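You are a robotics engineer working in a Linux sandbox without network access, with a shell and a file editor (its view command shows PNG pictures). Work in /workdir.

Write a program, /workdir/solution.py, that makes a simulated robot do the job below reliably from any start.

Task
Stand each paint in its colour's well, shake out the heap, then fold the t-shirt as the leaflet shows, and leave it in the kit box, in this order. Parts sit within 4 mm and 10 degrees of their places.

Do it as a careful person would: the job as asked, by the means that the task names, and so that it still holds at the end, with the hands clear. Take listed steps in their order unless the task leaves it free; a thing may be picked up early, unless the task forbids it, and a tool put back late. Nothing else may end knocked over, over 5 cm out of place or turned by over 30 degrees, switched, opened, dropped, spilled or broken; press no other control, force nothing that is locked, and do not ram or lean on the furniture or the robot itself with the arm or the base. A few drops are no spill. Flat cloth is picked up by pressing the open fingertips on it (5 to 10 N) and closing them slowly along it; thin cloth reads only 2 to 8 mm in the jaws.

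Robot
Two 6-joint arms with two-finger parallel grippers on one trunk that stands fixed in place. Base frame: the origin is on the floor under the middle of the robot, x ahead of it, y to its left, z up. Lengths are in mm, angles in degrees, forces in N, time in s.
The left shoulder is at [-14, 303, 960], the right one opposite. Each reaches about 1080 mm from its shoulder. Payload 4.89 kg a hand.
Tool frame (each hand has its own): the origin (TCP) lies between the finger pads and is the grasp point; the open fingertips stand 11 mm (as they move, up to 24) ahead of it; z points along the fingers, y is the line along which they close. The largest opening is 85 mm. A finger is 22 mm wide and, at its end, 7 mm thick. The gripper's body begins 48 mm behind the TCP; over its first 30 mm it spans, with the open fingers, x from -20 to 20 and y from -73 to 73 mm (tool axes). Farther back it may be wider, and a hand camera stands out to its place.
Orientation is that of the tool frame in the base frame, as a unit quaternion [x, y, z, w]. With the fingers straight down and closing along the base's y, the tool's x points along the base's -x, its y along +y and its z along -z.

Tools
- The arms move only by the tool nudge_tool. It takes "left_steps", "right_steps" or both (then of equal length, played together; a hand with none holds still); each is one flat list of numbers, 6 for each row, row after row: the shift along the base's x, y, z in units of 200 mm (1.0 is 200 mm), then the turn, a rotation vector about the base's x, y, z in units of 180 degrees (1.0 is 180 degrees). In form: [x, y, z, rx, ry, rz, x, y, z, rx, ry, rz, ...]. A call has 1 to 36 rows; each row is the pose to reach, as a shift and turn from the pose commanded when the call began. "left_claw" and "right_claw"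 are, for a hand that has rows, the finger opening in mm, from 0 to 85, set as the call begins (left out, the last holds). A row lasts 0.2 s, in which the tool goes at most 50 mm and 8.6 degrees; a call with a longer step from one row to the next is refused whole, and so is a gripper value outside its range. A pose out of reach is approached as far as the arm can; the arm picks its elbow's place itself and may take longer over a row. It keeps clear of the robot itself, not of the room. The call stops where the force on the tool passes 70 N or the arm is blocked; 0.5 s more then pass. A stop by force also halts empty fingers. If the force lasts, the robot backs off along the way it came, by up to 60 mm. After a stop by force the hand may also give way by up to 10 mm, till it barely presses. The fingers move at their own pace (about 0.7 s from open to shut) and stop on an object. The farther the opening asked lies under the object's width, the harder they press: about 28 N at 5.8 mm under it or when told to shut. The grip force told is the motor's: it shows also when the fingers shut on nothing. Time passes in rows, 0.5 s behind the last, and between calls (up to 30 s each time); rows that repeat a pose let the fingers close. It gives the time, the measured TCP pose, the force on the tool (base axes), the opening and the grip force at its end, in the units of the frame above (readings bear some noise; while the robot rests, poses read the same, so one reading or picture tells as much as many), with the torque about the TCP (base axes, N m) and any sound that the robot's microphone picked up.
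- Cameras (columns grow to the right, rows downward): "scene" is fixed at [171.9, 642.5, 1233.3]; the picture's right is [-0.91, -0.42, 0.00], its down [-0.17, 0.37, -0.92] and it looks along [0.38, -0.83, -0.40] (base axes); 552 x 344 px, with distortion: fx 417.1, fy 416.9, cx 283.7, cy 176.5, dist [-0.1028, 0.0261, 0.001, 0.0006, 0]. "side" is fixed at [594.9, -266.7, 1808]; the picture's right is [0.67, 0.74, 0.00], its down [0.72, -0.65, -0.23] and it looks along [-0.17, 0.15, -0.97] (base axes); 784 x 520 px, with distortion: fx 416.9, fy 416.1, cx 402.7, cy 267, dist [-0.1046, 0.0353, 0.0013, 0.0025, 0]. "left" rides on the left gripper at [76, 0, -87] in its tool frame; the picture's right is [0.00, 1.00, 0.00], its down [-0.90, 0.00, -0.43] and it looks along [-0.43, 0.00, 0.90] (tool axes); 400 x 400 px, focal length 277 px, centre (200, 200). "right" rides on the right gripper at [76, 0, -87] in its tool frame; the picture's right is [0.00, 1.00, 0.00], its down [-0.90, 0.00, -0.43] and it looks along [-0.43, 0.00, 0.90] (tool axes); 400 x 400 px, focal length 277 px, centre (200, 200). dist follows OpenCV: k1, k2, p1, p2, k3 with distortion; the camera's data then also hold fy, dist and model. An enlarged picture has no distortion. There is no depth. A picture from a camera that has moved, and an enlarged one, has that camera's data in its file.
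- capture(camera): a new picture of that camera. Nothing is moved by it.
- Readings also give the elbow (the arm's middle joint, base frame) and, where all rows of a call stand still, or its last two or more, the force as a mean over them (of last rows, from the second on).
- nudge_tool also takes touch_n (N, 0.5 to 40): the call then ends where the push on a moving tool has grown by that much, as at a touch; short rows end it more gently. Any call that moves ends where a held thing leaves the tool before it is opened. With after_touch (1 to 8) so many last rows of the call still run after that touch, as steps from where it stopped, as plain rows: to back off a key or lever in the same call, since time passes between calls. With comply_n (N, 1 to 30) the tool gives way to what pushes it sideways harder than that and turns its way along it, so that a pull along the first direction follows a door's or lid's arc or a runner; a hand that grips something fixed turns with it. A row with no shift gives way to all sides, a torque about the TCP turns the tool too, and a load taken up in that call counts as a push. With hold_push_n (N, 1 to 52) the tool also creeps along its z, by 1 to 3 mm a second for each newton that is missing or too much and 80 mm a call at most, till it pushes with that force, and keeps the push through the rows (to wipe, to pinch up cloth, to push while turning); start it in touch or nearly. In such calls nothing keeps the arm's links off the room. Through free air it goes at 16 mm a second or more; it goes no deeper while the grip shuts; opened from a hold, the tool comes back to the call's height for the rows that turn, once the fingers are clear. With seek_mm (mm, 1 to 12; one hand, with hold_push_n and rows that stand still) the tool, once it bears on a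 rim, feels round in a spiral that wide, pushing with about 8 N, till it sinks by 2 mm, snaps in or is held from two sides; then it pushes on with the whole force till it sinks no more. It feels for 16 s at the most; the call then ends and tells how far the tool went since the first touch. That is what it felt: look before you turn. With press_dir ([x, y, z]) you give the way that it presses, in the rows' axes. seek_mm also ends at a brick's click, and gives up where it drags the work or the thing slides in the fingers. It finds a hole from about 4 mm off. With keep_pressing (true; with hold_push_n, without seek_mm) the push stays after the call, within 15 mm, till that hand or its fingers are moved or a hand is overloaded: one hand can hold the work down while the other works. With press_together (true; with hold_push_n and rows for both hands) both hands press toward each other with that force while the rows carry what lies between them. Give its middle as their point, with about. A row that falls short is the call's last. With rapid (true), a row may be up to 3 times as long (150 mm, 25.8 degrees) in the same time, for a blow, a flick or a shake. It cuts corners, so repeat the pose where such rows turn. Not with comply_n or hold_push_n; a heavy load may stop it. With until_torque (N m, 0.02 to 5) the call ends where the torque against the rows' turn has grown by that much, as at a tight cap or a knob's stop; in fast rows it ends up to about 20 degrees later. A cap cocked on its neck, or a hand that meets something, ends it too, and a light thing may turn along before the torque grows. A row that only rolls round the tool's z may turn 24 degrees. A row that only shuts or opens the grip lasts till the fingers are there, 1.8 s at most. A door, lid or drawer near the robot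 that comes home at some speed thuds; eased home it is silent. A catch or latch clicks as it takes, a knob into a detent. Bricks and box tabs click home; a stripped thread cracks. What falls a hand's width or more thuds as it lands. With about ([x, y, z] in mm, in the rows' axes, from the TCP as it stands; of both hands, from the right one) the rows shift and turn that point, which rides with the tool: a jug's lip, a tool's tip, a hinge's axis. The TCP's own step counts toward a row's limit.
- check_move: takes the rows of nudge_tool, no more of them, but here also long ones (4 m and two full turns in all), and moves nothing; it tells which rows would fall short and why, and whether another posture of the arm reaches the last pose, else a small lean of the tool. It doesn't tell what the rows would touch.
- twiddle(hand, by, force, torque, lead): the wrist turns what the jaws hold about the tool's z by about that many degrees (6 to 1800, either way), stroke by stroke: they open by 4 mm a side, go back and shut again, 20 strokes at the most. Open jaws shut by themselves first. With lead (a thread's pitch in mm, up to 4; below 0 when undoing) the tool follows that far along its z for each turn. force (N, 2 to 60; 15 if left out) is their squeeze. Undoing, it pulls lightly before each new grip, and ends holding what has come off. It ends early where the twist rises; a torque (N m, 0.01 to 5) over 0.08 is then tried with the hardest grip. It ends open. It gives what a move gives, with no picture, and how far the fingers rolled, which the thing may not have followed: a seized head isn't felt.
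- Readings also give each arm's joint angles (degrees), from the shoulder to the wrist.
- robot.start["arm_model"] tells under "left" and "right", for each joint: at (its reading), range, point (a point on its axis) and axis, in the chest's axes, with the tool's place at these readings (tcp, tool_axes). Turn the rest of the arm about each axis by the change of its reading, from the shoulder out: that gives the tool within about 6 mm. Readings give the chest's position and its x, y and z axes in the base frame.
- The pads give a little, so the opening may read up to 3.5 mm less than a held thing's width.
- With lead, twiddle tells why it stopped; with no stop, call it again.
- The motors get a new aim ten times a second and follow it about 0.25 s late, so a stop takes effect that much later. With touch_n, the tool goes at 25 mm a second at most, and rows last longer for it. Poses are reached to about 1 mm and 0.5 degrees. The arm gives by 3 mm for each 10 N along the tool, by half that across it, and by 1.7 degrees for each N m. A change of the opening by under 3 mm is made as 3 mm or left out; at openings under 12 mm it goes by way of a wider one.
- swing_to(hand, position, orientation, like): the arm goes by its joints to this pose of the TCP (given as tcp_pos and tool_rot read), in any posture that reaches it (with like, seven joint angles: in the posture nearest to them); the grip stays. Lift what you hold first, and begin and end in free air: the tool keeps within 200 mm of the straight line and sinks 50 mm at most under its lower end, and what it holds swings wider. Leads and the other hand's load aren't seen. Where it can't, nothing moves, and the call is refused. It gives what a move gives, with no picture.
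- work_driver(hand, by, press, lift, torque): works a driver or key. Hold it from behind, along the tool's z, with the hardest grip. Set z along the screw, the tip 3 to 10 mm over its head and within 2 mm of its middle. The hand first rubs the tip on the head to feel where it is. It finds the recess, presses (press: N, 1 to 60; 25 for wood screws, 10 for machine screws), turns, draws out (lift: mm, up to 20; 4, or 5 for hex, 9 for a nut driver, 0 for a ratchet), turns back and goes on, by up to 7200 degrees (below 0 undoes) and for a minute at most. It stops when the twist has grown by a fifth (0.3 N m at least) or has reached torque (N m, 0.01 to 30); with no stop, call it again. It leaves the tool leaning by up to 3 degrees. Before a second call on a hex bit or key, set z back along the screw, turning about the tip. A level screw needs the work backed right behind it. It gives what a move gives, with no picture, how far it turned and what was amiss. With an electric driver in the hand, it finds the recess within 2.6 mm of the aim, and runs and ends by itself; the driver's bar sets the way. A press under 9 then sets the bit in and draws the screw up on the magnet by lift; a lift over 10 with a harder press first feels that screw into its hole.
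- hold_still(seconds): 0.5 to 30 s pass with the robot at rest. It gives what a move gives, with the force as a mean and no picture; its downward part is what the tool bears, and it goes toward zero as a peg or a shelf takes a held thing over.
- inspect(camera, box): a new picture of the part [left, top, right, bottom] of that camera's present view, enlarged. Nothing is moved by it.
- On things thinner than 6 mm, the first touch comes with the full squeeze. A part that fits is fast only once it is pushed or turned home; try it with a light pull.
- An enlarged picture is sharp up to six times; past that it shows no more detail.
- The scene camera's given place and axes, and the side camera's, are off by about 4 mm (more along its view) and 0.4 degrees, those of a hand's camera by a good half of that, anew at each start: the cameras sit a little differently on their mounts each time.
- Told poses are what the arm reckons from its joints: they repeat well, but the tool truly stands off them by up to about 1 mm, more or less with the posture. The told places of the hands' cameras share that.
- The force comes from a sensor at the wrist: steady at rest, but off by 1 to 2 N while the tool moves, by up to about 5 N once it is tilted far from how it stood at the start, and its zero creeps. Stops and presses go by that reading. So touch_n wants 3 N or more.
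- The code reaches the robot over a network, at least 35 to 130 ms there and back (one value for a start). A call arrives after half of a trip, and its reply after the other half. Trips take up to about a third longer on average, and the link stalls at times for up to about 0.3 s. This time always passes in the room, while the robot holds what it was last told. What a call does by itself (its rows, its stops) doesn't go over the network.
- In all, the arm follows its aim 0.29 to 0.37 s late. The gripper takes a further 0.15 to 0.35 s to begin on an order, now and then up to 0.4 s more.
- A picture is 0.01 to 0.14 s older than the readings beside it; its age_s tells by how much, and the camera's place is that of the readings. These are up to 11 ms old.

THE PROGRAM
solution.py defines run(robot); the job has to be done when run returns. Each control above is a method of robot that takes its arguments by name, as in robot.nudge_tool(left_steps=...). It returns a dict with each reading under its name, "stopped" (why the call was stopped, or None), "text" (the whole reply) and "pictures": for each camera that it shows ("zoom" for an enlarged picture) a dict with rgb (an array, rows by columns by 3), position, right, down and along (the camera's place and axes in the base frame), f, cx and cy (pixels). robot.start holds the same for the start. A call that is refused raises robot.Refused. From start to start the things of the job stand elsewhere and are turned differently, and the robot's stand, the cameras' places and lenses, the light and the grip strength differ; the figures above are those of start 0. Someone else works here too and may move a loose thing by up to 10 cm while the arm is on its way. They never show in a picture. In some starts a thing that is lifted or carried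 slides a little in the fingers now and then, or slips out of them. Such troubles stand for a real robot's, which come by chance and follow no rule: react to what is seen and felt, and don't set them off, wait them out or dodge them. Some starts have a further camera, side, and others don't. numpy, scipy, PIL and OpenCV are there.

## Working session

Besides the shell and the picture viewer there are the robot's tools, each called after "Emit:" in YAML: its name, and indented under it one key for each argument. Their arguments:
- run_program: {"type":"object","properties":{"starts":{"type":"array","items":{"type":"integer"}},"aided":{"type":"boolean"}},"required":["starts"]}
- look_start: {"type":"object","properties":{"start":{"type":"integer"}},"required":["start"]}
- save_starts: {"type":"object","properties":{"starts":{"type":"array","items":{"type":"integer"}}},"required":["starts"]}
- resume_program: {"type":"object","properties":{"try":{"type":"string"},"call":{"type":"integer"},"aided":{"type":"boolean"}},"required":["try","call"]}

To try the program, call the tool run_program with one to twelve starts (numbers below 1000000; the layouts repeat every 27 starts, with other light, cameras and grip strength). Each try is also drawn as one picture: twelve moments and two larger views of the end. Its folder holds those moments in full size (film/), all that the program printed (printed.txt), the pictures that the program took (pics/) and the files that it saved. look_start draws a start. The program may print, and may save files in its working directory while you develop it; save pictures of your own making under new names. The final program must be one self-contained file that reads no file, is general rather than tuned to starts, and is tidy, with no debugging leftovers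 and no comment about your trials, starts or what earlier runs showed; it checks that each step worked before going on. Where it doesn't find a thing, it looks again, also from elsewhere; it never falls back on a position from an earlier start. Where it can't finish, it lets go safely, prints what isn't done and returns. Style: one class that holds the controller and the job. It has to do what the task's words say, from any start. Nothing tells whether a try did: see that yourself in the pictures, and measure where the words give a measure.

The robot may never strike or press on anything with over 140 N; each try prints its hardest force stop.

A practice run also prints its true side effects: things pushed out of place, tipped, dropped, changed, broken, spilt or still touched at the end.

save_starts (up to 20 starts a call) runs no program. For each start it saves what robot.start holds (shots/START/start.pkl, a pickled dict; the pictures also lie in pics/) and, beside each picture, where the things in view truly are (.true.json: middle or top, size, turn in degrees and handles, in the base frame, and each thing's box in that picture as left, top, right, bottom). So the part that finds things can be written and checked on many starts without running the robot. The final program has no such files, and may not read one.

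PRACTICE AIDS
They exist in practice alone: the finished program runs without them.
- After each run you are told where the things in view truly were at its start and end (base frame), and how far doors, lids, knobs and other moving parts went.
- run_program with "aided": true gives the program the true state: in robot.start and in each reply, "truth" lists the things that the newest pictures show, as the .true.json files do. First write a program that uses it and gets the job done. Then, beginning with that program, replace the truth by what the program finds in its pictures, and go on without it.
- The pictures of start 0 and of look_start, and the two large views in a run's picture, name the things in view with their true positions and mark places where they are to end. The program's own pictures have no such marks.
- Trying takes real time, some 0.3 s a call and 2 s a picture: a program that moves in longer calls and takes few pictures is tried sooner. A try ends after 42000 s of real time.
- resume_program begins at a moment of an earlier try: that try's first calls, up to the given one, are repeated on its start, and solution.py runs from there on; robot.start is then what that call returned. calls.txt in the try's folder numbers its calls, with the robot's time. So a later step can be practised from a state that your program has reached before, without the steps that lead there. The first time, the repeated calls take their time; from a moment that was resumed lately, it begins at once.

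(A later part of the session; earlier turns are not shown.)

```bash
cd /workdir; cat src/e_cloth.py src/x_cloth.py; cat build.py dry.sh sm.sh f.sh
```

```text
    # The t-shirt

    def see_cloth(self):
        """A picture of the shirt from above, and the shirt on the map."""
        middle = put(self.spot, (190, 0))
        for hand, xy in (("left", middle), ("right", vec(660, -150)), ("left", middle + (0, 350)), ("right", middle)):
            view = self.look(hand, vantage(hand, xy, 620))
            cloth = find_cloth(view)
            if cloth is not None and MAP[cloth].mean(0)[0] > 720:
                hand = "right"
                view = self.look(hand, vantage(hand, MAP[cloth].mean(0) - (30, 50), 400))
                cloth = find_cloth(view)
            if cloth is not None:
                self.log('seen'); self.shirt()  #dev
                if self.zooms: self.call('inspect', camera=hand, box=[50, 0, 350, 300])  #dev
                return view, cloth
        raise Miss("the t-shirt is not to be seen")

    def holders(self):
        return [hand for hand in self.pinching if self.opening(hand) > 1]

    def pinch(self, paths, width, press, height=1):
        """Presses the open fingertips on the cloth at the paths' starts, and closes them along it."""
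        poses = {hand: path[0] for hand, path in paths.items()}
        self.shunned += [tip_of(q)[:2] for q in poses.values()]
        if not self.reach({hand: q + 70 * RISE for hand, q in poses.items()}, width, sum(paths.values(), [])):
            raise Miss("the hands do not get to the t-shirt")
        zero = {hand: self.force(hand)[2] for hand in poses}
        for _ in range(2):
            self.go({hand: [q + (height + 5) * RISE, q + height * RISE] for hand, q in poses.items()}, step=20)
            for _ in range(4):
                extra = {hand: self.force(hand)[2] - zero[hand] - press for hand in poses}
                self.log('pressed ' + str(np.round([*extra.values()], 1) + press))  #dev
                if all(-2 < value < press / 3 for value in extra.values()):
                    break
                self.go({hand: self.at(hand) + np.clip(extra[hand] / 3, -2, 3) * RISE for hand in poses})
            self.pinching = list(paths)
            self.play({hand: [self.at(hand), self.at(hand) + 8 * RISE] for hand in poses}, dict.fromkeys(poses, 0))
            self.log('pinched')  #dev
            poses = {hand: q for hand, q in poses.items() if not 1.5 < self.opening(hand) < 16}
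            if not poses:
                self.shunned = []
                return
            width += 8
            self.grip(dict.fromkeys(poses, width), 4)
        raise Miss("the fingers do not get hold of the t-shirt")

    def carry(self, paths, **options):
        if not self.move({hand: path[1:] for hand, path in paths.items()}, **options) or self.holders() != self.pinching:
            raise Miss("the t-shirt slipped or caught")

    def follow(self, tracks, **options):
        self.carry(route({hand: self.at(hand) for hand in tracks}, tracks, 15, self.leaflet), **options)

    def put_down(self, width=28):
        self.log('laid')  #dev
        hands, self.pinching = self.pinching, []
        self.ends = [tip_of(self.at(hand))[:2] for hand in hands]
        self.release(hands, width)

    def shake(self, way):
        now = {hand: self.at(hand) for hand in self.pinching}
        self.play({hand: [q + k * vec(*way, 0, 0, 0) for k in (1, 0, 1, 0, 1, 0, 0)] for hand, q in now.items()}, rapid=True)
        self.log('shaken'); self.peek()  #dev

    def lift_one(self, tip, inward, hand):
        """Lifts the shirt by a corner, shakes it and draws it out across the table."""
        pinch = vec(*tip + 24 * inward, bearing(inward))
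        far, near = put(self.spot, [(330, -225 * SIDE[hand]), (60, 235 * SIDE[hand])])
        back = pinch[:2] - (excess(tip[0], 600) / 2, excess(tip[0], 720) / 4)
        turn = wrap(natural(hand, far, outward(hand, tip)) - outward(hand, tip))
        track = [(*(pinch[:2] + back) / 2, 230, 0), (*back, 540, 0), (far[0], back[1], 620, 0), (*far, 640, turn)]
        track += [(*far + f * (near - far), height, turn) for f, height in ((0, 570), (0.45, 290), (0.9, 45), (1, 12))]
        paths = self.plan([pinch], [track], 34, 45, [hand])
        self.pinch(paths, 34, 4)
        self.carry({hand: paths[hand][:5]})
        self.shake((0, 0, -70))
        self.carry({hand: paths[hand][4:]})
        self.put_down()

    def abreast(self, span, *rows):
        """Tracks for both hands, side by side, through rows of the distance from the collar's place and the height."""
        return {hand: [(*put(self.spot, (row[0], side * span / 2)), row[1], side * sum(row[2:])) for row in rows] for hand, side in SIDE.items()}

    def raise_two(self, pinches, turns, span, goal, width, press):
        """Pinches the shirt with both hands, and lifts it to hang between them."""
        tracks = [[(*pinch[:2] + f * (row[:2] - pinch[:2]), rise * row[2], f * turn) for f, rise in ((0.25, 0.27), (0.65, 0.65), (1, 1))]
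                  for pinch, turn, (row,) in zip(pinches, turns, self.abreast(span, goal).values())]
        paths = self.plan(pinches, tracks, width, 30 * (press < 5), list(SIDE))
        self.pinch(paths, width, press)
        self.carry(paths)

    def lift_two(self, tips):
        """Takes the shirt by two corners, pulls it taut, shakes it and lays it down toward the robot."""
        pinches = [vec(*tip + 24 * inward, bearing(inward)) for tip, inward in sorted(tips, key=lambda tip: -tip[0][1])]
        turns = [np.clip(wrap(-90 * side - pinch[2]), -70, 70) for side, pinch in zip(SIDE.values(), pinches)]
        span = min(norm((pinches[0] - pinches[1])[:2]) - 10, 440)
        self.raise_two(pinches, turns, span, (250, 440), 32, 4)
        pull = vec(*heading(self.spot[2] + 90) * (530 - span) / 2, 0, 0, 0, 0)
        self.move({hand: self.at(hand) + side * pull for hand, side in SIDE.items()}, step=3, touch_n=4)
        span = norm(tip_of(self.at("left")) - tip_of(self.at("right"))) - 14
        self.log(f'taut {span:.0f}')  #dev
        self.follow(self.abreast(span, (250, 440)))
        self.shake((-70, 0, 25))
        near = max(35, 225 - self.spot[0] + 4 * abs(self.spot[2]))
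        self.follow(self.abreast(span, (near + 385, 380)), rest=2)
        self.follow(self.abreast(span, (near + 218, 190), (near + 53, 35), (near, 10)), step=38)
        self.put_down()

    def lift_hem(self, cloth, shirt):
        """Takes the shirt by the hem's corners, shakes it and lays it down collar first.

        The sleeves swing to the side that left the table last, and are tucked in if that side is laid down.
        So the shirt is first let down on its other side.
        """
        name = self.hems.pop(0) if self.hems else 'W1'; V = HEMS[name]; self.note('  HEMLAY', name)  #dev
        pinches = [vec(*nearest(cloth, put(shirt, (LENGTH - 13, side * (BODY - 20))), 11), shirt[2] + 90) for side in SIDE.values()]
        span = min(2 * (BODY - 21), norm((pinches[0] - pinches[1])[:2]) + 12)
        start = max(-55, 150 - self.spot[0] + abs(self.spot[2]) * 1.5)
        self.raise_two(pinches, [wrap(self.spot[2] - shirt[2])] * 2, span, (V.get('top', 250), 500), 32, 6.5)
        self.shake((-60, 0, 25))
        self.follow(self.abreast(span, (385, 470)), rest=2)
        low = V['low']
        self.follow(self.abreast(span, (185, 250), (low - 62, low)), step=V.get('first', 45), rest=V.get('stay', 0))
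        self.log('let down'); self.peek()  #dev
        self.follow(self.abreast(span, (V.get('mid', 170), 325), (V.get('peel', 260), 480), (start, 470)), rest=V.get('rest', 2))
        self.peek()  #dev
        self.follow(self.abreast(span, (start + 0.45 * (414 - start), 235), (359, 35), (414, 10)), step=V.get('speed', 38))
        self.put_down()

    def spread(self):
        """Shakes the shirt out until it lies flat and face down; gives it on the map, with its place."""
        lays = 0
        for _ in range(16):
            self.budget()  #dev
            try:
                view, cloth = self.see_cloth()
                misfit, shirt = find_hem(cloth, self.spot[2])
                ends, self.ends = self.ends, []
                self.note('  hem', shirt.round(), [round(misfit, 1)], 'print', print_area(view, cloth), 'area', 4 * cloth.sum())  #dev
                if misfit < 8 and 4 * cloth.sum() > 72000:
                    top = edge_of(cloth, shirt, 0, -1, (-120, 120))
                    sleeves = [side * edge_of(cloth, shirt, 1, side, (0, 240)) for side in SIDE.values()]
                    self.note('  top', round(top), 'sleeves', np.round(sleeves))  #dev
                    if print_area(view, cloth) > 3000 and top < 60:
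                        self.lift_one(*find_tip(cloth, lambda p: -p[:, 1], self.shunned), "left")
                    elif misfit > 3.8 or top > 25 or min(sleeves) < (228 if lays < 3 else 0):
                        lays += 1
                        self.lift_hem(cloth, shirt)
                    else:
                        if min(sleeves) < 215: raise TimeoutError  #dev
                        return cloth, shirt
                    continue
                middle = MAP[cloth].mean(0)
                if middle[0] > 720:
                    self.lift_one(*find_tip(cloth, lambda p: -0.15 * p[:, 1], self.shunned), "right")
                    continue
                first = find_tip(cloth, lambda p: np.mean([norm(p - end) for end in ends or [middle]], 0), self.shunned)
                second = find_tip(cloth, lambda p: norm(p - first[0]), self.shunned)
                if norm(first[0] - second[0]) > 330:
                    self.lift_two([first, second])
                else:
                    self.lift_one(*first, "left" if first[0][1] > self.spot[1] + 150 else "right")
            except Miss as miss:
                self.log(f'MISS {miss}')  #dev
                self.recover()
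        raise Miss("the t-shirt does not spread out")

    def recover(self):
        """Lays the shirt on the table, if a hand still has it in the air, and frees the hands."""
        hands = [hand for hand in self.holders() if self.at(hand)[2] > TABLE + 120]
        if hands:
            hand, idle, q = hands[0], OTHER[hands[0]], self.at(hands[0])
            rows = [(*put(self.spot, xy), height, 0) for xy, height in (((280, -20), 540), ((230, -60), 280), ((130, -130), 15))]
            paths = route({hand: q}, {hand: [(*tip_of(q)[:2], 540, 0), *rows]}, 45, self.leaflet)
            self.move({idle: [self.at(idle) + excess(LID + 90, self.at(idle)[2]) * RISE, aside(idle, paths[hand])]}, claws={idle: 40}, wait=4)
            self.move({hand: paths[hand][1:]})
            self.ends = [tip_of(self.at(hand))[:2]]
        if self.pinching:
            self.grip(dict.fromkeys(self.pinching, 30), 3)
        self.pinching = []
        self.let_go()

    def expect(self, what, value, low, high):
        self.note('  expect', what, np.round(value, 2), 'OK' if low <= value <= high else 'BAD')  #dev
        if self.fussy and not low <= value <= high:
            raise Miss(f"the folded t-shirt's {what} is amiss")

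    def fold_over(self, shirt, starts, ends, yaw, width, height, drop, turns=(0, 0)):
        """Pinches the shirt at two points of its frame and lays them over at two others."""
        starts, ends = put(shirt, starts), put(shirt, ends)
        tracks = [arch(start, end, drop, self.v['arch'], turn) for start, end, turn in zip(starts, ends, turns)]
        paths = self.plan([vec(*start, shirt[2] + yaw - turn / 2) for start, turn in zip(starts, turns)], tracks, width)
        self.note('  plan', round(effort(paths, self.leaflet)), {h: (p[0].round(), p[-1].round()) for h, p in paths.items()})  #dev
        self.pinch(paths, width, 6.5, height)
        self.carry(paths, step=30)
        self.put_down(self.v['open'])
        return self.see_cloth()[1]

    def centred(self, cloth, shirt, band):
        """The shirt's place anew, from its top edge and its sides within a band."""
        middle = np.mean([edge_of(cloth, shirt, 1, side, band) for side in SIDE.values()])
        return vec(*put(shirt, (edge_of(cloth, shirt, 0, -1, (-90, 90)), middle)), shirt[2])

    def fold(self, cloth, shirt):
        """Folds the sleeves and sides in and the hem up; gives the folded shirt's place and length."""
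        V = self.v  #dev
        half = V['half']
        for side in SIDE.values():
            cuff = find_cuff(cloth, shirt, side, V['inset'])
            hem = vec(edge_of(cloth, shirt, 0, 1, side * 110 + vec(-30, 30)), edge_of(cloth, shirt, 1, side, (350, 410)))
            starts = np.array([cuff, hem - (20, side * 13)])
            ends = starts * (1, -1) + (0, 2 * side * (half + V['first'] * (side > 0)))
            ends[0] = np.clip(cuff[0], 90, 120), side * (min(side * ends[0, 1], V['across']) - V['more'])
            self.note('  side', side, starts.round().tolist(), ends.round().tolist())  #dev
            cloth = self.fold_over(shirt, starts, ends, 0, 30, 1, 11 - 3 * side, (side * V['turn'], 0))
            near, far = (edge_of(cloth, shirt, 1, side, (v - 40, v + 40)) for v in (90, 360))
            self.note('  edge', [round(edge_of(cloth, shirt, 1, side, (v - 25, v + 25))) for v in range(30, 430, 50)])  #dev
            if side > 0:
                shirt = vec(*put(shirt, (0, near - (far - near) / 3 - half)), shirt[2] + bearing(vec(270, far - near)))
        self.expect("width", np.ptp(local(shirt, outline(cloth))[:, 1]), 160, 215)
        shirt = self.centred(cloth, shirt, (50, 400))
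        length = edge_of(cloth, shirt, 0, 1, (-80, 80))
        self.note('  strip', shirt.round(), length)  #dev
        starts, ends = ([(v, 62), (v, -62)] for v in (length - 14, max(18, 464 - length)))
        cloth = self.fold_over(shirt, starts, ends, 90, 36, 2, 20)
        shirt = self.centred(cloth, shirt, (30, 190))
        length = edge_of(cloth, shirt, 0, 1, (-80, 80))
        self.note('  packet', shirt.round(), round(length), np.round(cv2.minAreaRect(np.float32(outline(cloth)))[1]))  #dev
        self.expect("length", length, 185, 232)
        return shirt, length

    def turn_into_box(self, shirt, length):
        """Takes the folded shirt by its fold, and lays it in the box on its other side."""
        V = self.v  #dev
        self.slide_box(vec(self.park[0], shirt[1] + 255, self.park[2]))
        inside = vec(*put(self.box, (0, -25)), self.box[2] + 90)
        turn = wrap(inside[2] - shirt[2])
        pinches, tracks = [], []
        for u in (V['u'], -V['u']):
            pinches.append(vec(*put(shirt, (length - 16, u)), shirt[2] + 90))
            lift = [(*put(shirt, (length - v, u)), height, 0) for v, height in ((50, 80), (130, 190), (130, 290))]
            lower = [(*put(inside, (v, u)), height, turn) for v, height in ((105, 290), (105, 225), (16, 118), (-58, 50), (-88, 26))]
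            tracks.append(lift + lower)
        paths = self.plan(pinches, tracks, 44)
        self.note('  plan', round(effort(paths, self.leaflet)), {h: (p[0].round(), p[-1].round()) for h, p in paths.items()})  #dev
        self.pinch(paths, 44, 7.5, 4)
        self.carry({hand: path[:5] for hand, path in paths.items()}, step=V['carry'], rest=1)
        self.log('over box'); self.peek()  #dev
        self.carry({hand: path[4:] for hand, path in paths.items()}, step=V['lower'])
        self.put_down(36)

    def check_packet(self):
        self.fussy = True
        view = self.see_box("left")
        if self.zooms: self.call('inspect', camera='left', box=[0, 0, 400, 400])  #dev
        points, printed = find_packet(view, self.box)
        self.note('  TRUTH', self.truth.get('yellow t-shirt'))  #dev
        self.expect("place", len(points), 5000, np.inf)
        width, length = sorted(cv2.minAreaRect(points)[1])
        self.note('  in box', round(width), round(length), 'fill %.2f' % (4 * len(points) / width / length), 'print', 4 * printed.sum(), points.min(0), points.max(0))  #dev
        self.expect("width", width, FOLDED[1] - 14, FOLDED[1] + 14)
        self.expect("length", length, FOLDED[0] - 13, FOLDED[0] + 14)
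        self.expect("outline", 4 * len(points) / width / length, 0.8, 1.1)
        self.expect("print", 4 * printed.sum(), 4000, np.inf)
        self.expect("place", (abs(points - (0, -25)) - (123, 139)).max(), -np.inf, 4)

    def take_out(self):
        """Lifts the shirt back onto the table, if it lies in the box."""
        for _ in range(3):
            points = find_packet(self.see_box("left"), self.box)[0]
            points = points[(abs(points - (0, -25)) < (80, 95)).all(1)]
            if len(points) < 100:
                return
            grasp = points[points[:, 1] > points[:, 1].max() - 40].mean(0)
            xy = put(self.box, grasp)
            paths = self.plan([vec(*xy, self.box[2])], [[(*xy, 150, 0)]], 40, 0, ["left"])
            self.pinch(paths, 40, 6, FLOOR - TABLE + 4)
            self.carry(paths)
            self.recover()

    def pack_shirt(self):
        """Spreads, folds and packs the shirt, and does it over if it does not come out as the leaflet shows."""
        for attempt in range(ATTEMPTS):
            self.fussy = attempt < ATTEMPTS - 1
            try:
                self.budget()  #dev
                if attempt:
                    self.take_out()
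                self.slide_box(self.park)
                self.log(f'PARKED {self.box.round(1)}')  #dev
                self.turn_into_box(*self.fold(*self.spread()))
                self.check_packet()
                if attempt == 0 and self.v['redo']: raise Miss('forced')  #dev
                return
            except Miss as miss:
                self.log(f'MISS {miss}')  #dev
                reason = miss
                self.recover()
        raise Miss(reason)

    zooms = True

    def peek(self):
        for cam in ('scene', 'side'):
            if cam in self.robot.start['pictures']: self.snap(cam)
        self.shirt()

    def budget(self):
        if time.time() - self.t0 > self.limit: raise TimeoutError

    def work(self):
        self.limit = 6000
        b = vec(*self.truth['kit box']['centre'][:2]); k = int(norm(BOXES - b).argmin())
        self.v = dict(BASE); self.v.update(VAR.get(k, {})); self.note('variant', k, VAR.get(k))
        self.hems = self.v['hems'].split()
        self.survey()
        self.stand_paints()
        self.log('PAINTS DONE')
        home = self.box
        self.pack_shirt()
        self.slide_box(home)
        self.log(f'HOME {self.box.round(1)} {home.round(1)}')
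        self.reach({hand: aside(hand, self.at(OTHER[hand])) for hand in SIDE}, 85)


ATTEMPTS = 1
BOXES = np.array([(421,-195),(463,46),(521,36),(600,-18),(452,8),(471,-42),(454,-55),(353,42),(429,59),(476,-43),(384,23),(414,91),(359,-24),(469,41),(543,123),(490,-27),(480,78),(543,24),(461,93),(468,44),(499,-127),(448,16),(586,103),(550,143),(437,66),(543,78),(484,-39)])
HEMS = dict(W1=dict(low=170), W2=dict(low=100), W1F=dict(low=170, speed=120), W2F=dict(low=100, speed=120), W0=dict(low=225), WS=dict(low=150, stay=3, rest=6),
            WP=dict(low=150, mid=230, peel=380), WV=dict(low=150, mid=110, peel=130), WQ=dict(low=150, first=100, speed=70))
BASE = dict(hems='W1', inset=13, across=-28, more=0, turn=0, half=87, first=8, arch=0.35, open=28, u=60, carry=45, lower=30, redo=0)
VAR = {0: dict(hems='W1 W2F WP'), 2: dict(hems='W2 WV W1F', turn=40), 3: dict(hems='W1F WP W2', first=4), 6: dict(hems='W2F W0 WS', open=20),
       8: dict(hems='WP WQ W1', more=8), 13: dict(hems='WV W1 W2F', u=55), 14: dict(hems='WS W1F WV', carry=80, lower=70), 16: dict(hems='WQ W2 WP', turn=40, first=4),
       17: dict(hems='W0 WS W2F', arch=0.28), 18: dict(hems='W1 WP W1F', carry=80, lower=70, open=20), 21: dict(hems='W2 W1F WQ', arch=0.42), 23: dict(hems='W1F WV W2', more=8, u=55)}


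def run(robot):
    np.set_printoptions(legacy='1.25', suppress=True)
    job = Job(robot)
    try:
        job.work()
    except Exception:
        import traceback; job.note(traceback.format_exc()); print('EXC')
import sys,re
def build(parts,final=False,out='solution.py'):
    s=''.join(open(f'src/{p}.py').read() for p in parts)
    if final:
        s=re.sub(r'#dev\{.*?#dev\}\n','',s,flags=re.S); s=''.join(l for l in s.splitlines(True) if not l.rstrip().endswith('#dev'))
    open(out,'w').write(s)
if __name__=='__main__':
    a=[x for x in sys.argv[1:] if x!='final']
    build(['a_geometry','b_vision','c_control','d_box']+a,'final' in sys.argv)
#!/bin/bash
# dry run on two cores: dry.sh "0 1 2" "3 4 5"
cd /workdir; python fake3.py $1 > f1.txt 2>&1 &
mkdir -p /tmp/w2; cd /tmp/w2; ln -sf /workdir/shots /workdir/layouts.pkl .; python /workdir/fake3.py $2 > /workdir/f2.txt 2>&1
wait; cat /workdir/f1.txt /workdir/f2.txt | cut -c1-330
#!/bin/bash
# compact summary of a batch: sm.sh 014
for d in runs/$1_start*; do echo "== ${d#*start} $(grep -E 'real' $d/log.txt | tail -n 1 | cut -d']' -f1)"; grep -E "HEMLAY|  top |  hem |MISS|BAD|in box|  packet|limit|blocked|taut|on the floor|Error|\.Miss|TUG" $d/log.txt | sed -e 's/ L\[.*//' -e 's/  hem \(\[[^]]*\]\|None\) \[\([^]]*\)\] print \([0-9]*\) area \([0-9]*\)[0-9][0-9][0-9]/h(\2 p\3 a\4)/' -e 's/ p0 / /' -e 's/  expect /x:/' -e 's/\[\([0-9.]*\)s real \([0-9]*\)\]/@\2/' -e 's/@[0-9]* taut/T/' -e 's/stopped: stopped in row//' -e 's/the force on the tool passed its//' -e 's/sleeves//' -e 's/HEMLAY//' | cut -c1-64 | tr '\n' '|' | tr -s ' '; echo; done
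#!/bin/bash
# f.sh RUN from to n
awk -v a=$2 -v b=$3 'match($0,/real [0-9]+\]/){t=substr($0,RSTART+5,RLENGTH-6)+0} t>=a&&t<=b' runs/$1/log.txt | grep -v "    shirt" | sed -e 's/s real /\//' -e 's/, /,/g' -e 's/; the commanded.*//' | cut -c1-${5:-170} | head -$4; echo
```

```bash
cd /workdir; ls; ls runs | tail -30; diff src013/e_cloth.py src/e_cloth.py
```

```text
build.py
core0.py
core1.py
core2.py
cuffs.py
dry.sh
exp.py
f.sh
f1.txt
f2.txt
fake.py
fake2.py
fake3.py
geo.py
hang.py
hang2.py
lay.py
layouts.pkl
lg.py
lg2.py
log.txt
mend.py
mz.py
mz2.py
mz3.py
openings.py
pics
runs
seen.py
shots
sm.sh
solution.py
src
src009
src013
start0
t1.py
t2.py
t3.py
t4.py
t5.py
tools_montage.py
v1.py
v10.py
v2.py
v3.py
v4.py
v5.py
v6.py
v7.py
v8.py
v9.py
view
009_start72
009_start73
009_start77
010_start77
011_start60
012_start0
013_start101
013_start103
013_start81
013_start82
013_start85
013_start86
013_start88
013_start90
013_start91
013_start92
013_start93
013_start96
014_start108
014_start110
014_start111
014_start114
014_start116
014_start121
014_start122
014_start124
014_start125
014_start126
014_start129
014_start131
24a25
>         self.shunned += [tip_of(q)[:2] for q in poses.values()]
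40a42
>                 self.shunned = []
103,104c105,107
<         self.follow(self.abreast(span, (410, 380)), rest=2)
<         self.follow(self.abreast(span, (235, 190), (65, 35), (10, 10)), step=38)
---
>         near = max(35, 225 - self.spot[0] + 4 * abs(self.spot[2]))
>         self.follow(self.abreast(span, (near + 385, 380)), rest=2)
>         self.follow(self.abreast(span, (near + 218, 190), (near + 53, 35), (near, 10)), step=38)
107,117c110,126
<     def lift_hem(self, shirt):
<         """Takes the shirt by the hem's corners, shakes it and lays it down collar first."""
<         name = self.hems.pop(0) if self.hems else self.v['hem']; V = HEMS[name]; self.note('  HEMLAY', name)  #dev
<         pinches = [vec(*put(shirt, (LENGTH - 13, side * (BODY - 20))), shirt[2] + 90) for side in SIDE.values()]
<         span, twist = 2 * (BODY - 21), V.get('twist', 0)
<         start = max(V.get('start', -55), 150 - self.spot[0] + abs(self.spot[2]) * 1.5)
<         self.raise_two(pinches, [wrap(self.spot[2] - shirt[2])] * 2, span, (V.get('top', 130), 500), 32, 6.5)
<         if V.get('shake', 1): self.shake((-60, 0, 25))
<         if V.get('brush'):
<             self.follow(self.abreast(span, (0, 470), (30, 385), (330, 375), (360, 490)), step=48); self.log('brushed'); self.peek()
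<         self.follow(self.abreast(span - abs(twist), (start, 470, twist)), rest=V.get('rest', 2))
---
>     def lift_hem(self, cloth, shirt):
>         """Takes the shirt by the hem's corners, shakes it and lays it down collar first.
> 
>         The sleeves swing to the side that left the table last, and are tucked in if that side is laid down.
>         So the shirt is first let down on its other side.
>         """
>         name = self.hems.pop(0) if self.hems else 'W1'; V = HEMS[name]; self.note('  HEMLAY', name)  #dev
>         pinches = [vec(*nearest(cloth, put(shirt, (LENGTH - 13, side * (BODY - 20))), 11), shirt[2] + 90) for side in SIDE.values()]
>         span = min(2 * (BODY - 21), norm((pinches[0] - pinches[1])[:2]) + 12)
>         start = max(-55, 150 - self.spot[0] + abs(self.spot[2]) * 1.5)
>         self.raise_two(pinches, [wrap(self.spot[2] - shirt[2])] * 2, span, (V.get('top', 250), 500), 32, 6.5)
>         self.shake((-60, 0, 25))
>         self.follow(self.abreast(span, (385, 470)), rest=2)
>         low = V['low']
>         self.follow(self.abreast(span, (185, 250), (low - 62, low)), step=V.get('first', 45), rest=V.get('stay', 0))
>         self.log('let down'); self.peek()  #dev
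>         self.follow(self.abreast(span, (V.get('mid', 170), 325), (V.get('peel', 260), 480), (start, 470)), rest=V.get('rest', 2))
119,124c128
<         keys = [(start + 0.45 * (414 - start), 235), (359, 35), (414, 10)]
<         if V.get('keys') == 'run': keys = [(start + 140, 445), (start + 240, 340), (270, 205), (340, 80), (385, 30), (414, 10)]
<         if V.get('keys') == 'drag': keys = [(start + 20, 385), (start + 150, 365), (250, 180), (365, 35), (414, 10)]
<         tracks = self.abreast(span, *[(*key, -twist) for key in keys])
<         if twist: tracks = {h: self.abreast(span - abs(twist), keys[0])[h] + t[1:] for h, t in tracks.items()}
<         self.follow(tracks, step=V.get('speed', 38))
---
>         self.follow(self.abreast(span, (start + 0.45 * (414 - start), 235), (359, 35), (414, 10)), step=V.get('speed', 38))
134,136c138,141
<                 shirt, ends, self.ends = find_hem(cloth), self.ends, []
<                 self.note('  hem', None if shirt is None else shirt.round(), find_hem.seen[:1], 'print', print_area(view, cloth), 'area', 4 * cloth.sum())  #dev
<                 if shirt is not None and abs(wrap(shirt[2] - self.spot[2])) < 50:
---
>                 misfit, shirt = find_hem(cloth, self.spot[2])
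>                 ends, self.ends = self.ends, []
>                 self.note('  hem', shirt.round(), [round(misfit, 1)], 'print', print_area(view, cloth), 'area', 4 * cloth.sum())  #dev
>                 if misfit < 8 and 4 * cloth.sum() > 72000:
140,142c145,147
<                     if print_area(view, cloth) > 4000:
<                         self.lift_one(*find_tip(cloth, lambda p: -p[:, 1]), "left")
<                     elif top > 25 or len(self.hems) > 1 or min(sleeves) < (225 if self.hems else 180 if lays < 3 else 0):
---
>                     if print_area(view, cloth) > 3000 and top < 60:
>                         self.lift_one(*find_tip(cloth, lambda p: -p[:, 1], self.shunned), "left")
>                     elif misfit > 3.8 or top > 25 or min(sleeves) < (228 if lays < 3 else 0):
144c149
<                         self.lift_hem(shirt)
---
>                         self.lift_hem(cloth, shirt)
146c151
<                         self.hems = []  #dev
---
>                         if min(sleeves) < 215: raise TimeoutError  #dev
151c156
<                     self.lift_one(*find_tip(cloth, lambda p: -0.15 * p[:, 1]), "right")
---
>                     self.lift_one(*find_tip(cloth, lambda p: -0.15 * p[:, 1], self.shunned), "right")
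153,154c158,159
<                 first = find_tip(cloth, lambda p: np.mean([norm(p - end) for end in ends or [middle]], 0))
<                 second = find_tip(cloth, lambda p: norm(p - first[0]))
---
>                 first = find_tip(cloth, lambda p: np.mean([norm(p - end) for end in ends or [middle]], 0), self.shunned)
>                 second = find_tip(cloth, lambda p: norm(p - first[0]), self.shunned)
203c208
<         half = FOLDED[1] / 2
---
>         half = V['half']
208,209c213
<             ends = starts * (1, -1) + (0, 2 * side * (half - V['over']))
<             if side < 0: ends[0, 1] += 0  #dev
---
>             ends = starts * (1, -1) + (0, 2 * side * (half + V['first'] * (side > 0)))
221c225
<         starts, ends = ([(v, 62), (v, -62)] for v in (length - 14, 18))
---
>         starts, ends = ([(v, 62), (v, -62)] for v in (length - 14, max(18, 464 - length)))
239c243
<             lower = [(*put(inside, (v, u)), height, turn) for v, height in ((105, 290), (105, 225), (18, 118), (-52, 50), (-80, 26))]
---
>             lower = [(*put(inside, (v, u)), height, turn) for v, height in ((105, 290), (105, 225), (16, 118), (-58, 50), (-88, 26))]
```

```bash
cd /workdir; grep -h "TRUTH" runs/01[34]_*/log.txt | cut -c1-700 | head -4; for d in runs/013_start96 runs/014_start116 runs/014_start126 runs/013_start101; do echo $d; grep -E "    shirt|  top |HEMLAY|  side|  packet|in box" $d/log.txt | sed -e 's/\[\[.*\]\]//' | cut -c1-100 | tr '\n' '|'; echo; done; ./sm.sh 013
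```

```text
  TRUTH {'name': 'yellow t-shirt', 'centre': [428.0, 260.0, 763.0], 'corners': [[346.0, 184.0, 757.0], [549.0, 178.0, 754.0], [559.0, 329.0, 750.0], [339.0, 333.0, 762.0]], 'top_z': 800.0, 'own_corners': [[487.0, 284.0, 747.0], [485.0, 213.0, 748.0], [443.0, 300.0, 766.0], [461.0, 274.0, 764.0]], 'lies_open': 0.25, 'neck': [557.0, 248.0, 747.0]}
  TRUTH {'name': 'yellow t-shirt', 'centre': [426.0, 278.0, 762.0], 'corners': [[349.0, 191.0, 781.0], [517.0, 190.0, 771.0], [521.0, 356.0, 761.0], [346.0, 353.0, 774.0]], 'top_z': 796.0, 'own_corners': [[522.0, 323.0, 752.0], [516.0, 212.0, 750.0], [460.0, 270.0, 756.0], [460.0, 308.0, 772.0]], 'lies_open': 0.24, 'neck': [535.0, 308.0, 752.0]}
  TRUTH {'name': 'yellow t-shirt', 'centre': [424.0, 240.0, 761.0], 'corners': [[339.0, 299.0, 784.0], [344.0, 163.0, 776.0], [526.0, 167.0, 758.0], [537.0, 327.0, 750.0]], 'top_z': 795.0, 'own_corners': [[520.0, 281.0, 748.0], [518.0, 182.0, 750.0], [422.0, 261.0, 763.0], [465.0, 282.0, 766.0]], 'lies_open': 0.25, 'neck': [536.0, 256.0, 747.0]}
  TRUTH {'name': 'yellow t-shirt', 'centre': [345.0, 267.0, 762.0], 'corners': [[261.0, 340.0, 764.0], [269.0, 190.0, 784.0], [450.0, 191.0, 753.0], [443.0, 359.0, 750.0]], 'top_z': 794.0, 'own_corners': [[441.0, 300.0, 751.0], [420.0, 177.0, 747.0], [349.0, 302.0, 757.0], [378.0, 279.0, 761.0]], 'lies_open': 0.25, 'neck': [454.0, 289.0, 747.0]}
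runs/013_start96
    shirt  [984.0, -202.0, 745.0] 0.2 851.0|    shirt  [522.0, 256.0, 1189.0] 0.1 1403.0|    shirt  [340.0, -21.0, 744.0] 0.44 779.0|    shirt  [491.0, -158.0, 980.0] 0.12 1194.0|    shirt  [465.0, -166.0, 742.0] 0.66 768.0|    shirt  [507.0, -28.0, 1109.0] 0.13 1214.0|    shirt  [352.0, -43.0, 746.0] 0.7 764.0|  top 125 sleeves [235. 255.]|  HEMLAY B|    shirt  [581.0, -30.0, 824.0] 0.15 1249.0|    shirt  [225.0, -33.0, 803.0] 0.16 1230.0|    shirt  [266.0, -33.0, 742.0] 0.92 775.0|  top 0 sleeves [189. 194.]|  HEMLAY DF|    shirt  [393.0, -20.0, 834.0] 0.13 1262.0|    shirt  [154.0, -21.0, 803.0] 0.14 1230.0|    shirt  [269.0, -21.0, 742.0] 0.95 778.0|  top 0 sleeves [191. 223.]|  HEMLAY R|    shirt  [385.0, -32.0, 839.0] 0.12 1258.0|    shirt  [161.0, -34.0, 809.0] 0.13 1227.0|    shirt  [277.0, -29.0, 743.0] 0.93 767.0|  top 8 sleeves [186. 211.]|  side 1 |    shirt  [274.0, -31.0, 742.0] 0.65 777.0|  side -1 |    shirt  [274.0, -30.0, 742.0] 0.46 778.0|    shirt  [279.0, -29.0, 742.0] 0.24 780.0|  packet [264. -54.   1.] 213 [180. 218.]|    shirt  [558.0, 220.0, 834.0] 0.09 1052.0|  in box 191 217 fill 0.84 print 7360 [ -90. -137.] [104.  79.]|
runs/014_start116
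    shirt  [949.0, 17.0, 745.0] 0.21 851.0|    shirt  [668.0, 215.0, 1146.0] 0.1 1397.0|    shirt  [451.0, 48.0, 745.0] 0.36 805.0|    shirt  [537.0, 46.0, 1103.0] 0.15 1198.0|    shirt  [408.0, 86.0, 746.0] 0.73 765.0|  top 117 sleeves [248. 246.]|  HEMLAY WP|    shirt  [551.0, 55.0, 837.0] 0.13 1256.0|    shirt  [662.0, 23.0, 744.0] 0.58 905.0|    shirt  [269.0, 130.0, 804.0] 0.16 1225.0|    shirt  [309.0, 120.0, 742.0] 0.94 773.0|  top 4 sleeves [189. 202.]|  HEMLAY WQ|    shirt  [542.0, 55.0, 839.0] 0.13 1260.0|    shirt  [677.0, 23.0, 746.0] 0.65 910.0|    shirt  [247.0, 133.0, 808.0] 0.14 1229.0|    shirt  [312.0, 113.0, 742.0] 0.99 761.0|  top 6 sleeves [242. 242.]|  side 1 |    shirt  [318.0, 119.0, 742.0] 0.72 778.0|  side -1 |    shirt  [319.0, 112.0, 742.0] 0.47 779.0|    shirt  [327.0, 109.0, 742.0] 0.24 778.0|  packet [313. 108. -13.] 209 [175. 213.]|    shirt  [603.0, 384.0, 847.0] 0.07 1052.0|  in box 176 210 fill 0.88 print 6032 [ -88. -165.] [88. 45.]|
runs/014_start126
    shirt  [1017.0, 11.0, 745.0] 0.21 851.0|    shirt  [576.0, 280.0, 1141.0] 0.1 1397.0|    shirt  [415.0, 67.0, 743.0] 0.36 798.0|    shirt  [487.0, 90.0, 1101.0] 0.16 1208.0|    shirt  [366.0, 83.0, 746.0] 0.67 770.0|  top 139 sleeves [242. 244.]|  HEMLAY W1|    shirt  [487.0, 89.0, 838.0] 0.14 1258.0|    shirt  [601.0, 85.0, 742.0] 0.54 929.0|    shirt  [195.0, 89.0, 808.0] 0.14 1227.0|    shirt  [264.0, 89.0, 742.0] 0.92 773.0|  top 6 sleeves [186. 209.]|  HEMLAY WP|    shirt  [481.0, 101.0, 840.0] 0.14 1255.0|    shirt  [600.0, 95.0, 743.0] 0.58 906.0|    shirt  [228.0, 101.0, 813.0] 0.17 1226.0|    shirt  [266.0, 93.0, 742.0] 0.93 773.0|  top 10 sleeves [199. 207.]|  HEMLAY W1F|    shirt  [479.0, 98.0, 840.0] 0.14 1256.0|    shirt  [596.0, 90.0, 742.0] 0.54 928.0|    shirt  [192.0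, 98.0, 810.0] 0.14 1227.0|    shirt  [265.0, 91.0, 742.0] 0.93 777.0|  top 6 sleeves [226. 218.]|  side 1 |    shirt  [269.0, 93.0, 742.0] 0.69 776.0|  side -1 |    shirt  [271.0, 93.0, 742.0] 0.48 780.0|    shirt  [269.0, 90.0, 742.0] 0.24 786.0|  packet [261. 101.  -0.] 208 [214. 175.]|    shirt  [579.0, 355.0, 838.0] 0.09 1054.0|  in box 186 225 fill 0.88 print 7504 [ -90. -163.] [92. 71.]|
runs/013_start101
    shirt  [987.0, -193.0, 745.0] 0.21 851.0|    shirt  [497.0, 244.0, 1166.0] 0.11 1394.0|    shirt  [380.0, -25.0, 741.0] 0.35 790.0|    shirt  [497.0, -127.0, 990.0] 0.14 1198.0|    shirt  [457.0, -136.0, 742.0] 0.62 772.0|    shirt  [519.0, 8.0, 1105.0] 0.14 1213.0|    shirt  [350.0, 21.0, 746.0] 0.71 764.0|  top 119 sleeves [239. 250.]|  HEMLAY E|    shirt  [242.0, -2.0, 810.0] 0.16 1226.0|    shirt  [272.0, 3.0, 742.0] 0.92 777.0|  top 4 sleeves [183. 195.]|  HEMLAY F|    shirt  [391.0, 11.0, 834.0] 0.13 1255.0|    shirt  [224.0, 10.0, 804.0] 0.14 1225.0|    shirt  [268.0, 11.0, 742.0] 0.92 769.0|  top 3 sleeves [193. 193.]|  HEMLAY B|    shirt  [588.0, 1.0, 827.0] 0.15 1247.0|    shirt  [224.0, 2.0, 807.0] 0.15 1226.0|    shirt  [271.0, 3.0, 742.0] 0.95 769.0|  top 2 sleeves [198. 198.]|  side 1 |    shirt  [272.0, 6.0, 742.0] 0.68 771.0|  side -1 |    shirt  [273.0, -1.0, 742.0] 0.41 780.0|    shirt  [264.0, -5.0, 742.0] 0.22 786.0|  packet [263.   5.   3.] 207 [218. 166.]|    shirt  [546.0, 250.0, 823.0] 0.08 1055.0|  in box 166 231 fill 0.88 print 7720 [ -80. -131.] [92. 99.]|    shirt  [426.0, -121.0, 763.0] 0.24 818.0|    shirt  [596.0, 200.0, 966.0] 0.11 1400.0|    shirt  [489.0, 5.0, 754.0] 0.34 789.0|    shirt  [513.0, 114.0, 981.0] 0.18 1210.0|    shirt  [460.0, 115.0, 742.0] 0.67 781.0|    shirt  [509.0, 6.0, 1104.0] 0.15 1201.0|    shirt  [345.0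, -5.0, 746.0] 0.74 765.0|  top 112 sleeves [248. 237.]|  HEMLAY F|    shirt  [390.0, 6.0, 827.0] 0.11 1255.0|    shirt  [242.0, 9.0, 798.0] 0.13 1226.0|
== 101 [603.5s real 7928
h( a33)|h( a48)|T 508|h(11.6 p7408 a90)| 1 (right hand): limit at 70 N (the readings are from after t|T 490|h(1.3 a101)| top 119 [239. 250.]| E|h(1.3 a138)| top 4 [183. 195.]| F|h(1.7 a139)| top 3 [193. 193.]| B|h(1.4 a141)| top 2 [198. 198.]| packet [263. 5. 3.] 207 [218. 166.]| in box 166 231 fill 0.88 print 7720 [ -80. -131.] [92. 99.]|@5598 MISS forced|h( a33)|h( a48)|T 460|h(9.4 a98)|T 489|h(1.0 a108)| top 112 [248. 237.]| F| if time.time() - self.t0 > self.limit: raise TimeoutError|TimeoutError|
== 103 [526.3s real 7787
h( a33)|h(12.5 a52)|T 471|h(1.8 a95)| top 140 [243. 244.]| R|h(12.5 a109)|T 492|h(10.9 a78)|T 404|h(6.9 a106)|T 503|h(10.5 a78)|T 393|h(4.1 a89)|T 489|h(11.7 a55)|T 400|@6721 MISS the t-shirt slipped or caught|h( p36 a38)|h(16.2 a53)|T 514| if time.time() - self.t0 > self.limit: raise TimeoutError|TimeoutError|
== 81 [133.6s real 298
@146 MISS the red paint or its well is not where it was|@164 MISS the red paint or its well is not where it was|@182 MISS the red paint or its well is not where it was|@201 MISS the red paint or its well is not where it was|@220 MISS the red paint or its well is not where it was|@235 MISS the red paint or its well is not where it was|@250 MISS the red paint or its well is not where it was|@265 MISS the red paint or its well is not where it was|@283 MISS the red paint or its well is not where it was|@298 MISS the red paint or its well is not where it was|<run_path>.Miss: the red paint or its well is not where it was|
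== 82 [579.4s real 8385
h( a32)|h(11.7 a48)|T 504|h(12.3 p7488 a94)|T 473|@2147 MISS the t-shirt slipped or caught|h( a25)|h(14.7 a62)|T 490|h(15.2 a88)|T 445|h(0.7 a100)| top 133 [241. 214.]| R|h(2.0 p7732 a136)| top 11 [180. 190.]|@5353 MISS the t-shirt slipped or caught|h( a29)|h(12.0 a47)|T 478|h(8.4 a83)|T 429|h(1.4 a97)| top 130 [230. 208.]| TP|h(1.9 p7652 a136)| top 12 [188. 200.]|h(12.5 a48)|T 502| if time.time() - self.t0 > self.limit: raise TimeoutError|TimeoutError|
== 85 [483.6s real 5883
@213 MISS the orange paint slipped out of the fingers|h( a31)|h(14.2 a46)|T 500|h(10.3 p7212 a104)|T 505|h(1.8 a104)| top 117 [235. 253.]| D|h(2.4 a138)| top 4 [193. 205.]| TM|h(1.8 a137)| top 0 [190. 184.]| F|h(2.1 a139)| top 1 [203. 223.]| packet [217. 10. 5.] 222 [226. 185.]| in box 184 216 fill 0.87 print 6640 [-100. -151.] [84. 65.]|
== 86 [615.1s real 7818
@75 MISS the purple paint slipped out of the fingers|h( p52 a32)|h( a45)|T 492|h(11.2 p6744 a96)|T 484|h(1.6 a102)| top 123 [235. 252.]| DF|h(1.5 a143)| top 3 [236. 200.]| E|h(1.4 a137)| top 8 [189. 204.]| R|h(1.5 a135)| top 17 [188. 198.]| packet [257. -31. 3.] 218 [223. 178.]| in box 178 214 fill 0.90 print 7120 [-100. -141.] [78. 73.]|@5506 MISS forced|h( a33)|h( p1052 a31)|h(7.9 a50)|T 424| if time.time() - self.t0 > self.limit: raise TimeoutError|TimeoutError|
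== 88 [541.5s real 6716
h( a32)|h( a45)|T 501| 5 (right hand): the arm was blocked (arm near the robot's bod|h(12.2 p7896 a93)|T 449|h(1.9 a101)| top 120 [231. 242.]| B|h(1.5 a137)| top 7 [191. 220.]| F|h(2.1 a136)| top 16 [184. 234.]| R|h(3.4 a121)| top 44 [183. 184.]| F|h(2.5 a140)| top 9 [183. 235.]| packet [229. -1. -11.] 211 [183. 217.]| in box 194 212 fill 0.81 print 7140 [-100. -147.] [94. 65.]|
== 90 [596.9s real 7907
h( a32)|h( p360 a41)|T 499|h(12.7 p7316 a97)|T 478|h(1.8 a104)| top 117 [237. 253.]| E|h(1.6 a139)| top 3 [186. 217.]| DF|h(1.7 a139)| top 5 [196. 198.]| F|h(1.1 a140)| top 6 [206. 196.]| packet [210. -26. 4.] 223 [225. 186.]| in box 212 221 fill 0.58 print 0 [-122. -129.] [98. 85.]|x:width 211.74 BAD|@5700 MISS the folded t-shirt's width is amiss|h( p456 a33)|h(11.1 a44)|T 413|h(5.0 a79)|T 484| if time.time() - self.t0 > self.limit: raise TimeoutError|TimeoutError|
== 91 [666.4s real 8191
h( a31)|h(10.7 a49)|T 479|h(1.1 a104)| top 126 [243. 226.]| TP|h(1.9 a143)| top 1 [195. 228.]| Q|h(1.5 a143)| top 6 [198. 226.]| F|h(1.5 a143)| top 6 [194. 229.]| packet [220. 0. -13.] 217 [187. 221.]| in box 196 212 fill 0.89 print 6928 [-104. -137.] [92. 75.]|x:width 196.0 BAD|@5254 MISS the folded t-shirt's width is amiss|h( a37)|h(6.8 a53)|T 402|h(12.7 a82)|@6826 MISS an arm did not get where it was sent|h(12.5 a83)|@6894 MISS an arm did not get where it was sent|h(12.8 a83)|@6960 MISS an arm did not get where it was sent|h(12.6 a83)|@7051 MISS an arm did not get where it was sent|h(12.6 a83)|@7138 MISS an arm did not get where it was sent|h(12.6 a83)|T 508|h(8.3 a92)|T 487| if time.time() - self.t0 > self.limit: raise TimeoutError|TimeoutError|
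== 92 [636.1s real 8003
@274 MISS the orange paint slipped out of the fingers|h( a33)|h(8.1 a56)|T 515|h(13.1 p7524 a98)|T 491|h(1.3 a103)| top 120 [242. 245.]| TM|h(1.1 a139)| top 6 [198. 206.]| R|h(2.5 a123)| top 46 [183. 178.]| DF|h(2.7 a129)| top 30 [174. 222.]| F|h(1.9 a138)| top 16 [207. 229.]| packet [222. 41. 2.] 207 [216. 174.]| in box 182 195 fill 0.87 print 6116 [ -96. -141.] [84. 63.]|x:length 195.34 BAD|@6321 MISS the folded t-shirt's length is amiss|h( a29)|h(7.4 a58)|T 401| if time.time() - self.t0 > self.limit: raise TimeoutError|TimeoutError|
== 93 [487.8s real 6129
h( a33)|h(11.2 a52)|T 515|h(10.4 p7108 a99)|T 493|h(2.1 a99)| top 127 [243. 249.]| Q|h(1.4 a141)| top 2 [209. 232.]| D|h(1.3 a142)| top 3 [199. 223.]| F|h(1.2 a142)| top 2 [205. 224.]| packet [205. -55. 2.] 222 [226. 179.]| in box 192 210 fill 0.85 print 6660 [ -94. -143.] [98. 67.]|
== 96 [475.9s real 5771
h( a32)|h(9.0 a62)|T 515|h(9.9 p7028 a96)|T 488|h(1.4 a101)| top 125 [235. 255.]| B|h(1.3 a139)| top 0 [189. 194.]| DF|h(1.5 a143)| top 0 [191. 223.]| R|h(2.0 a140)| top 8 [186. 211.]| packet [264. -54. 1.] 213 [180. 218.]| in box 191 217 fill 0.84 print 7360 [ -90. -137.] [104. 79.]|
```

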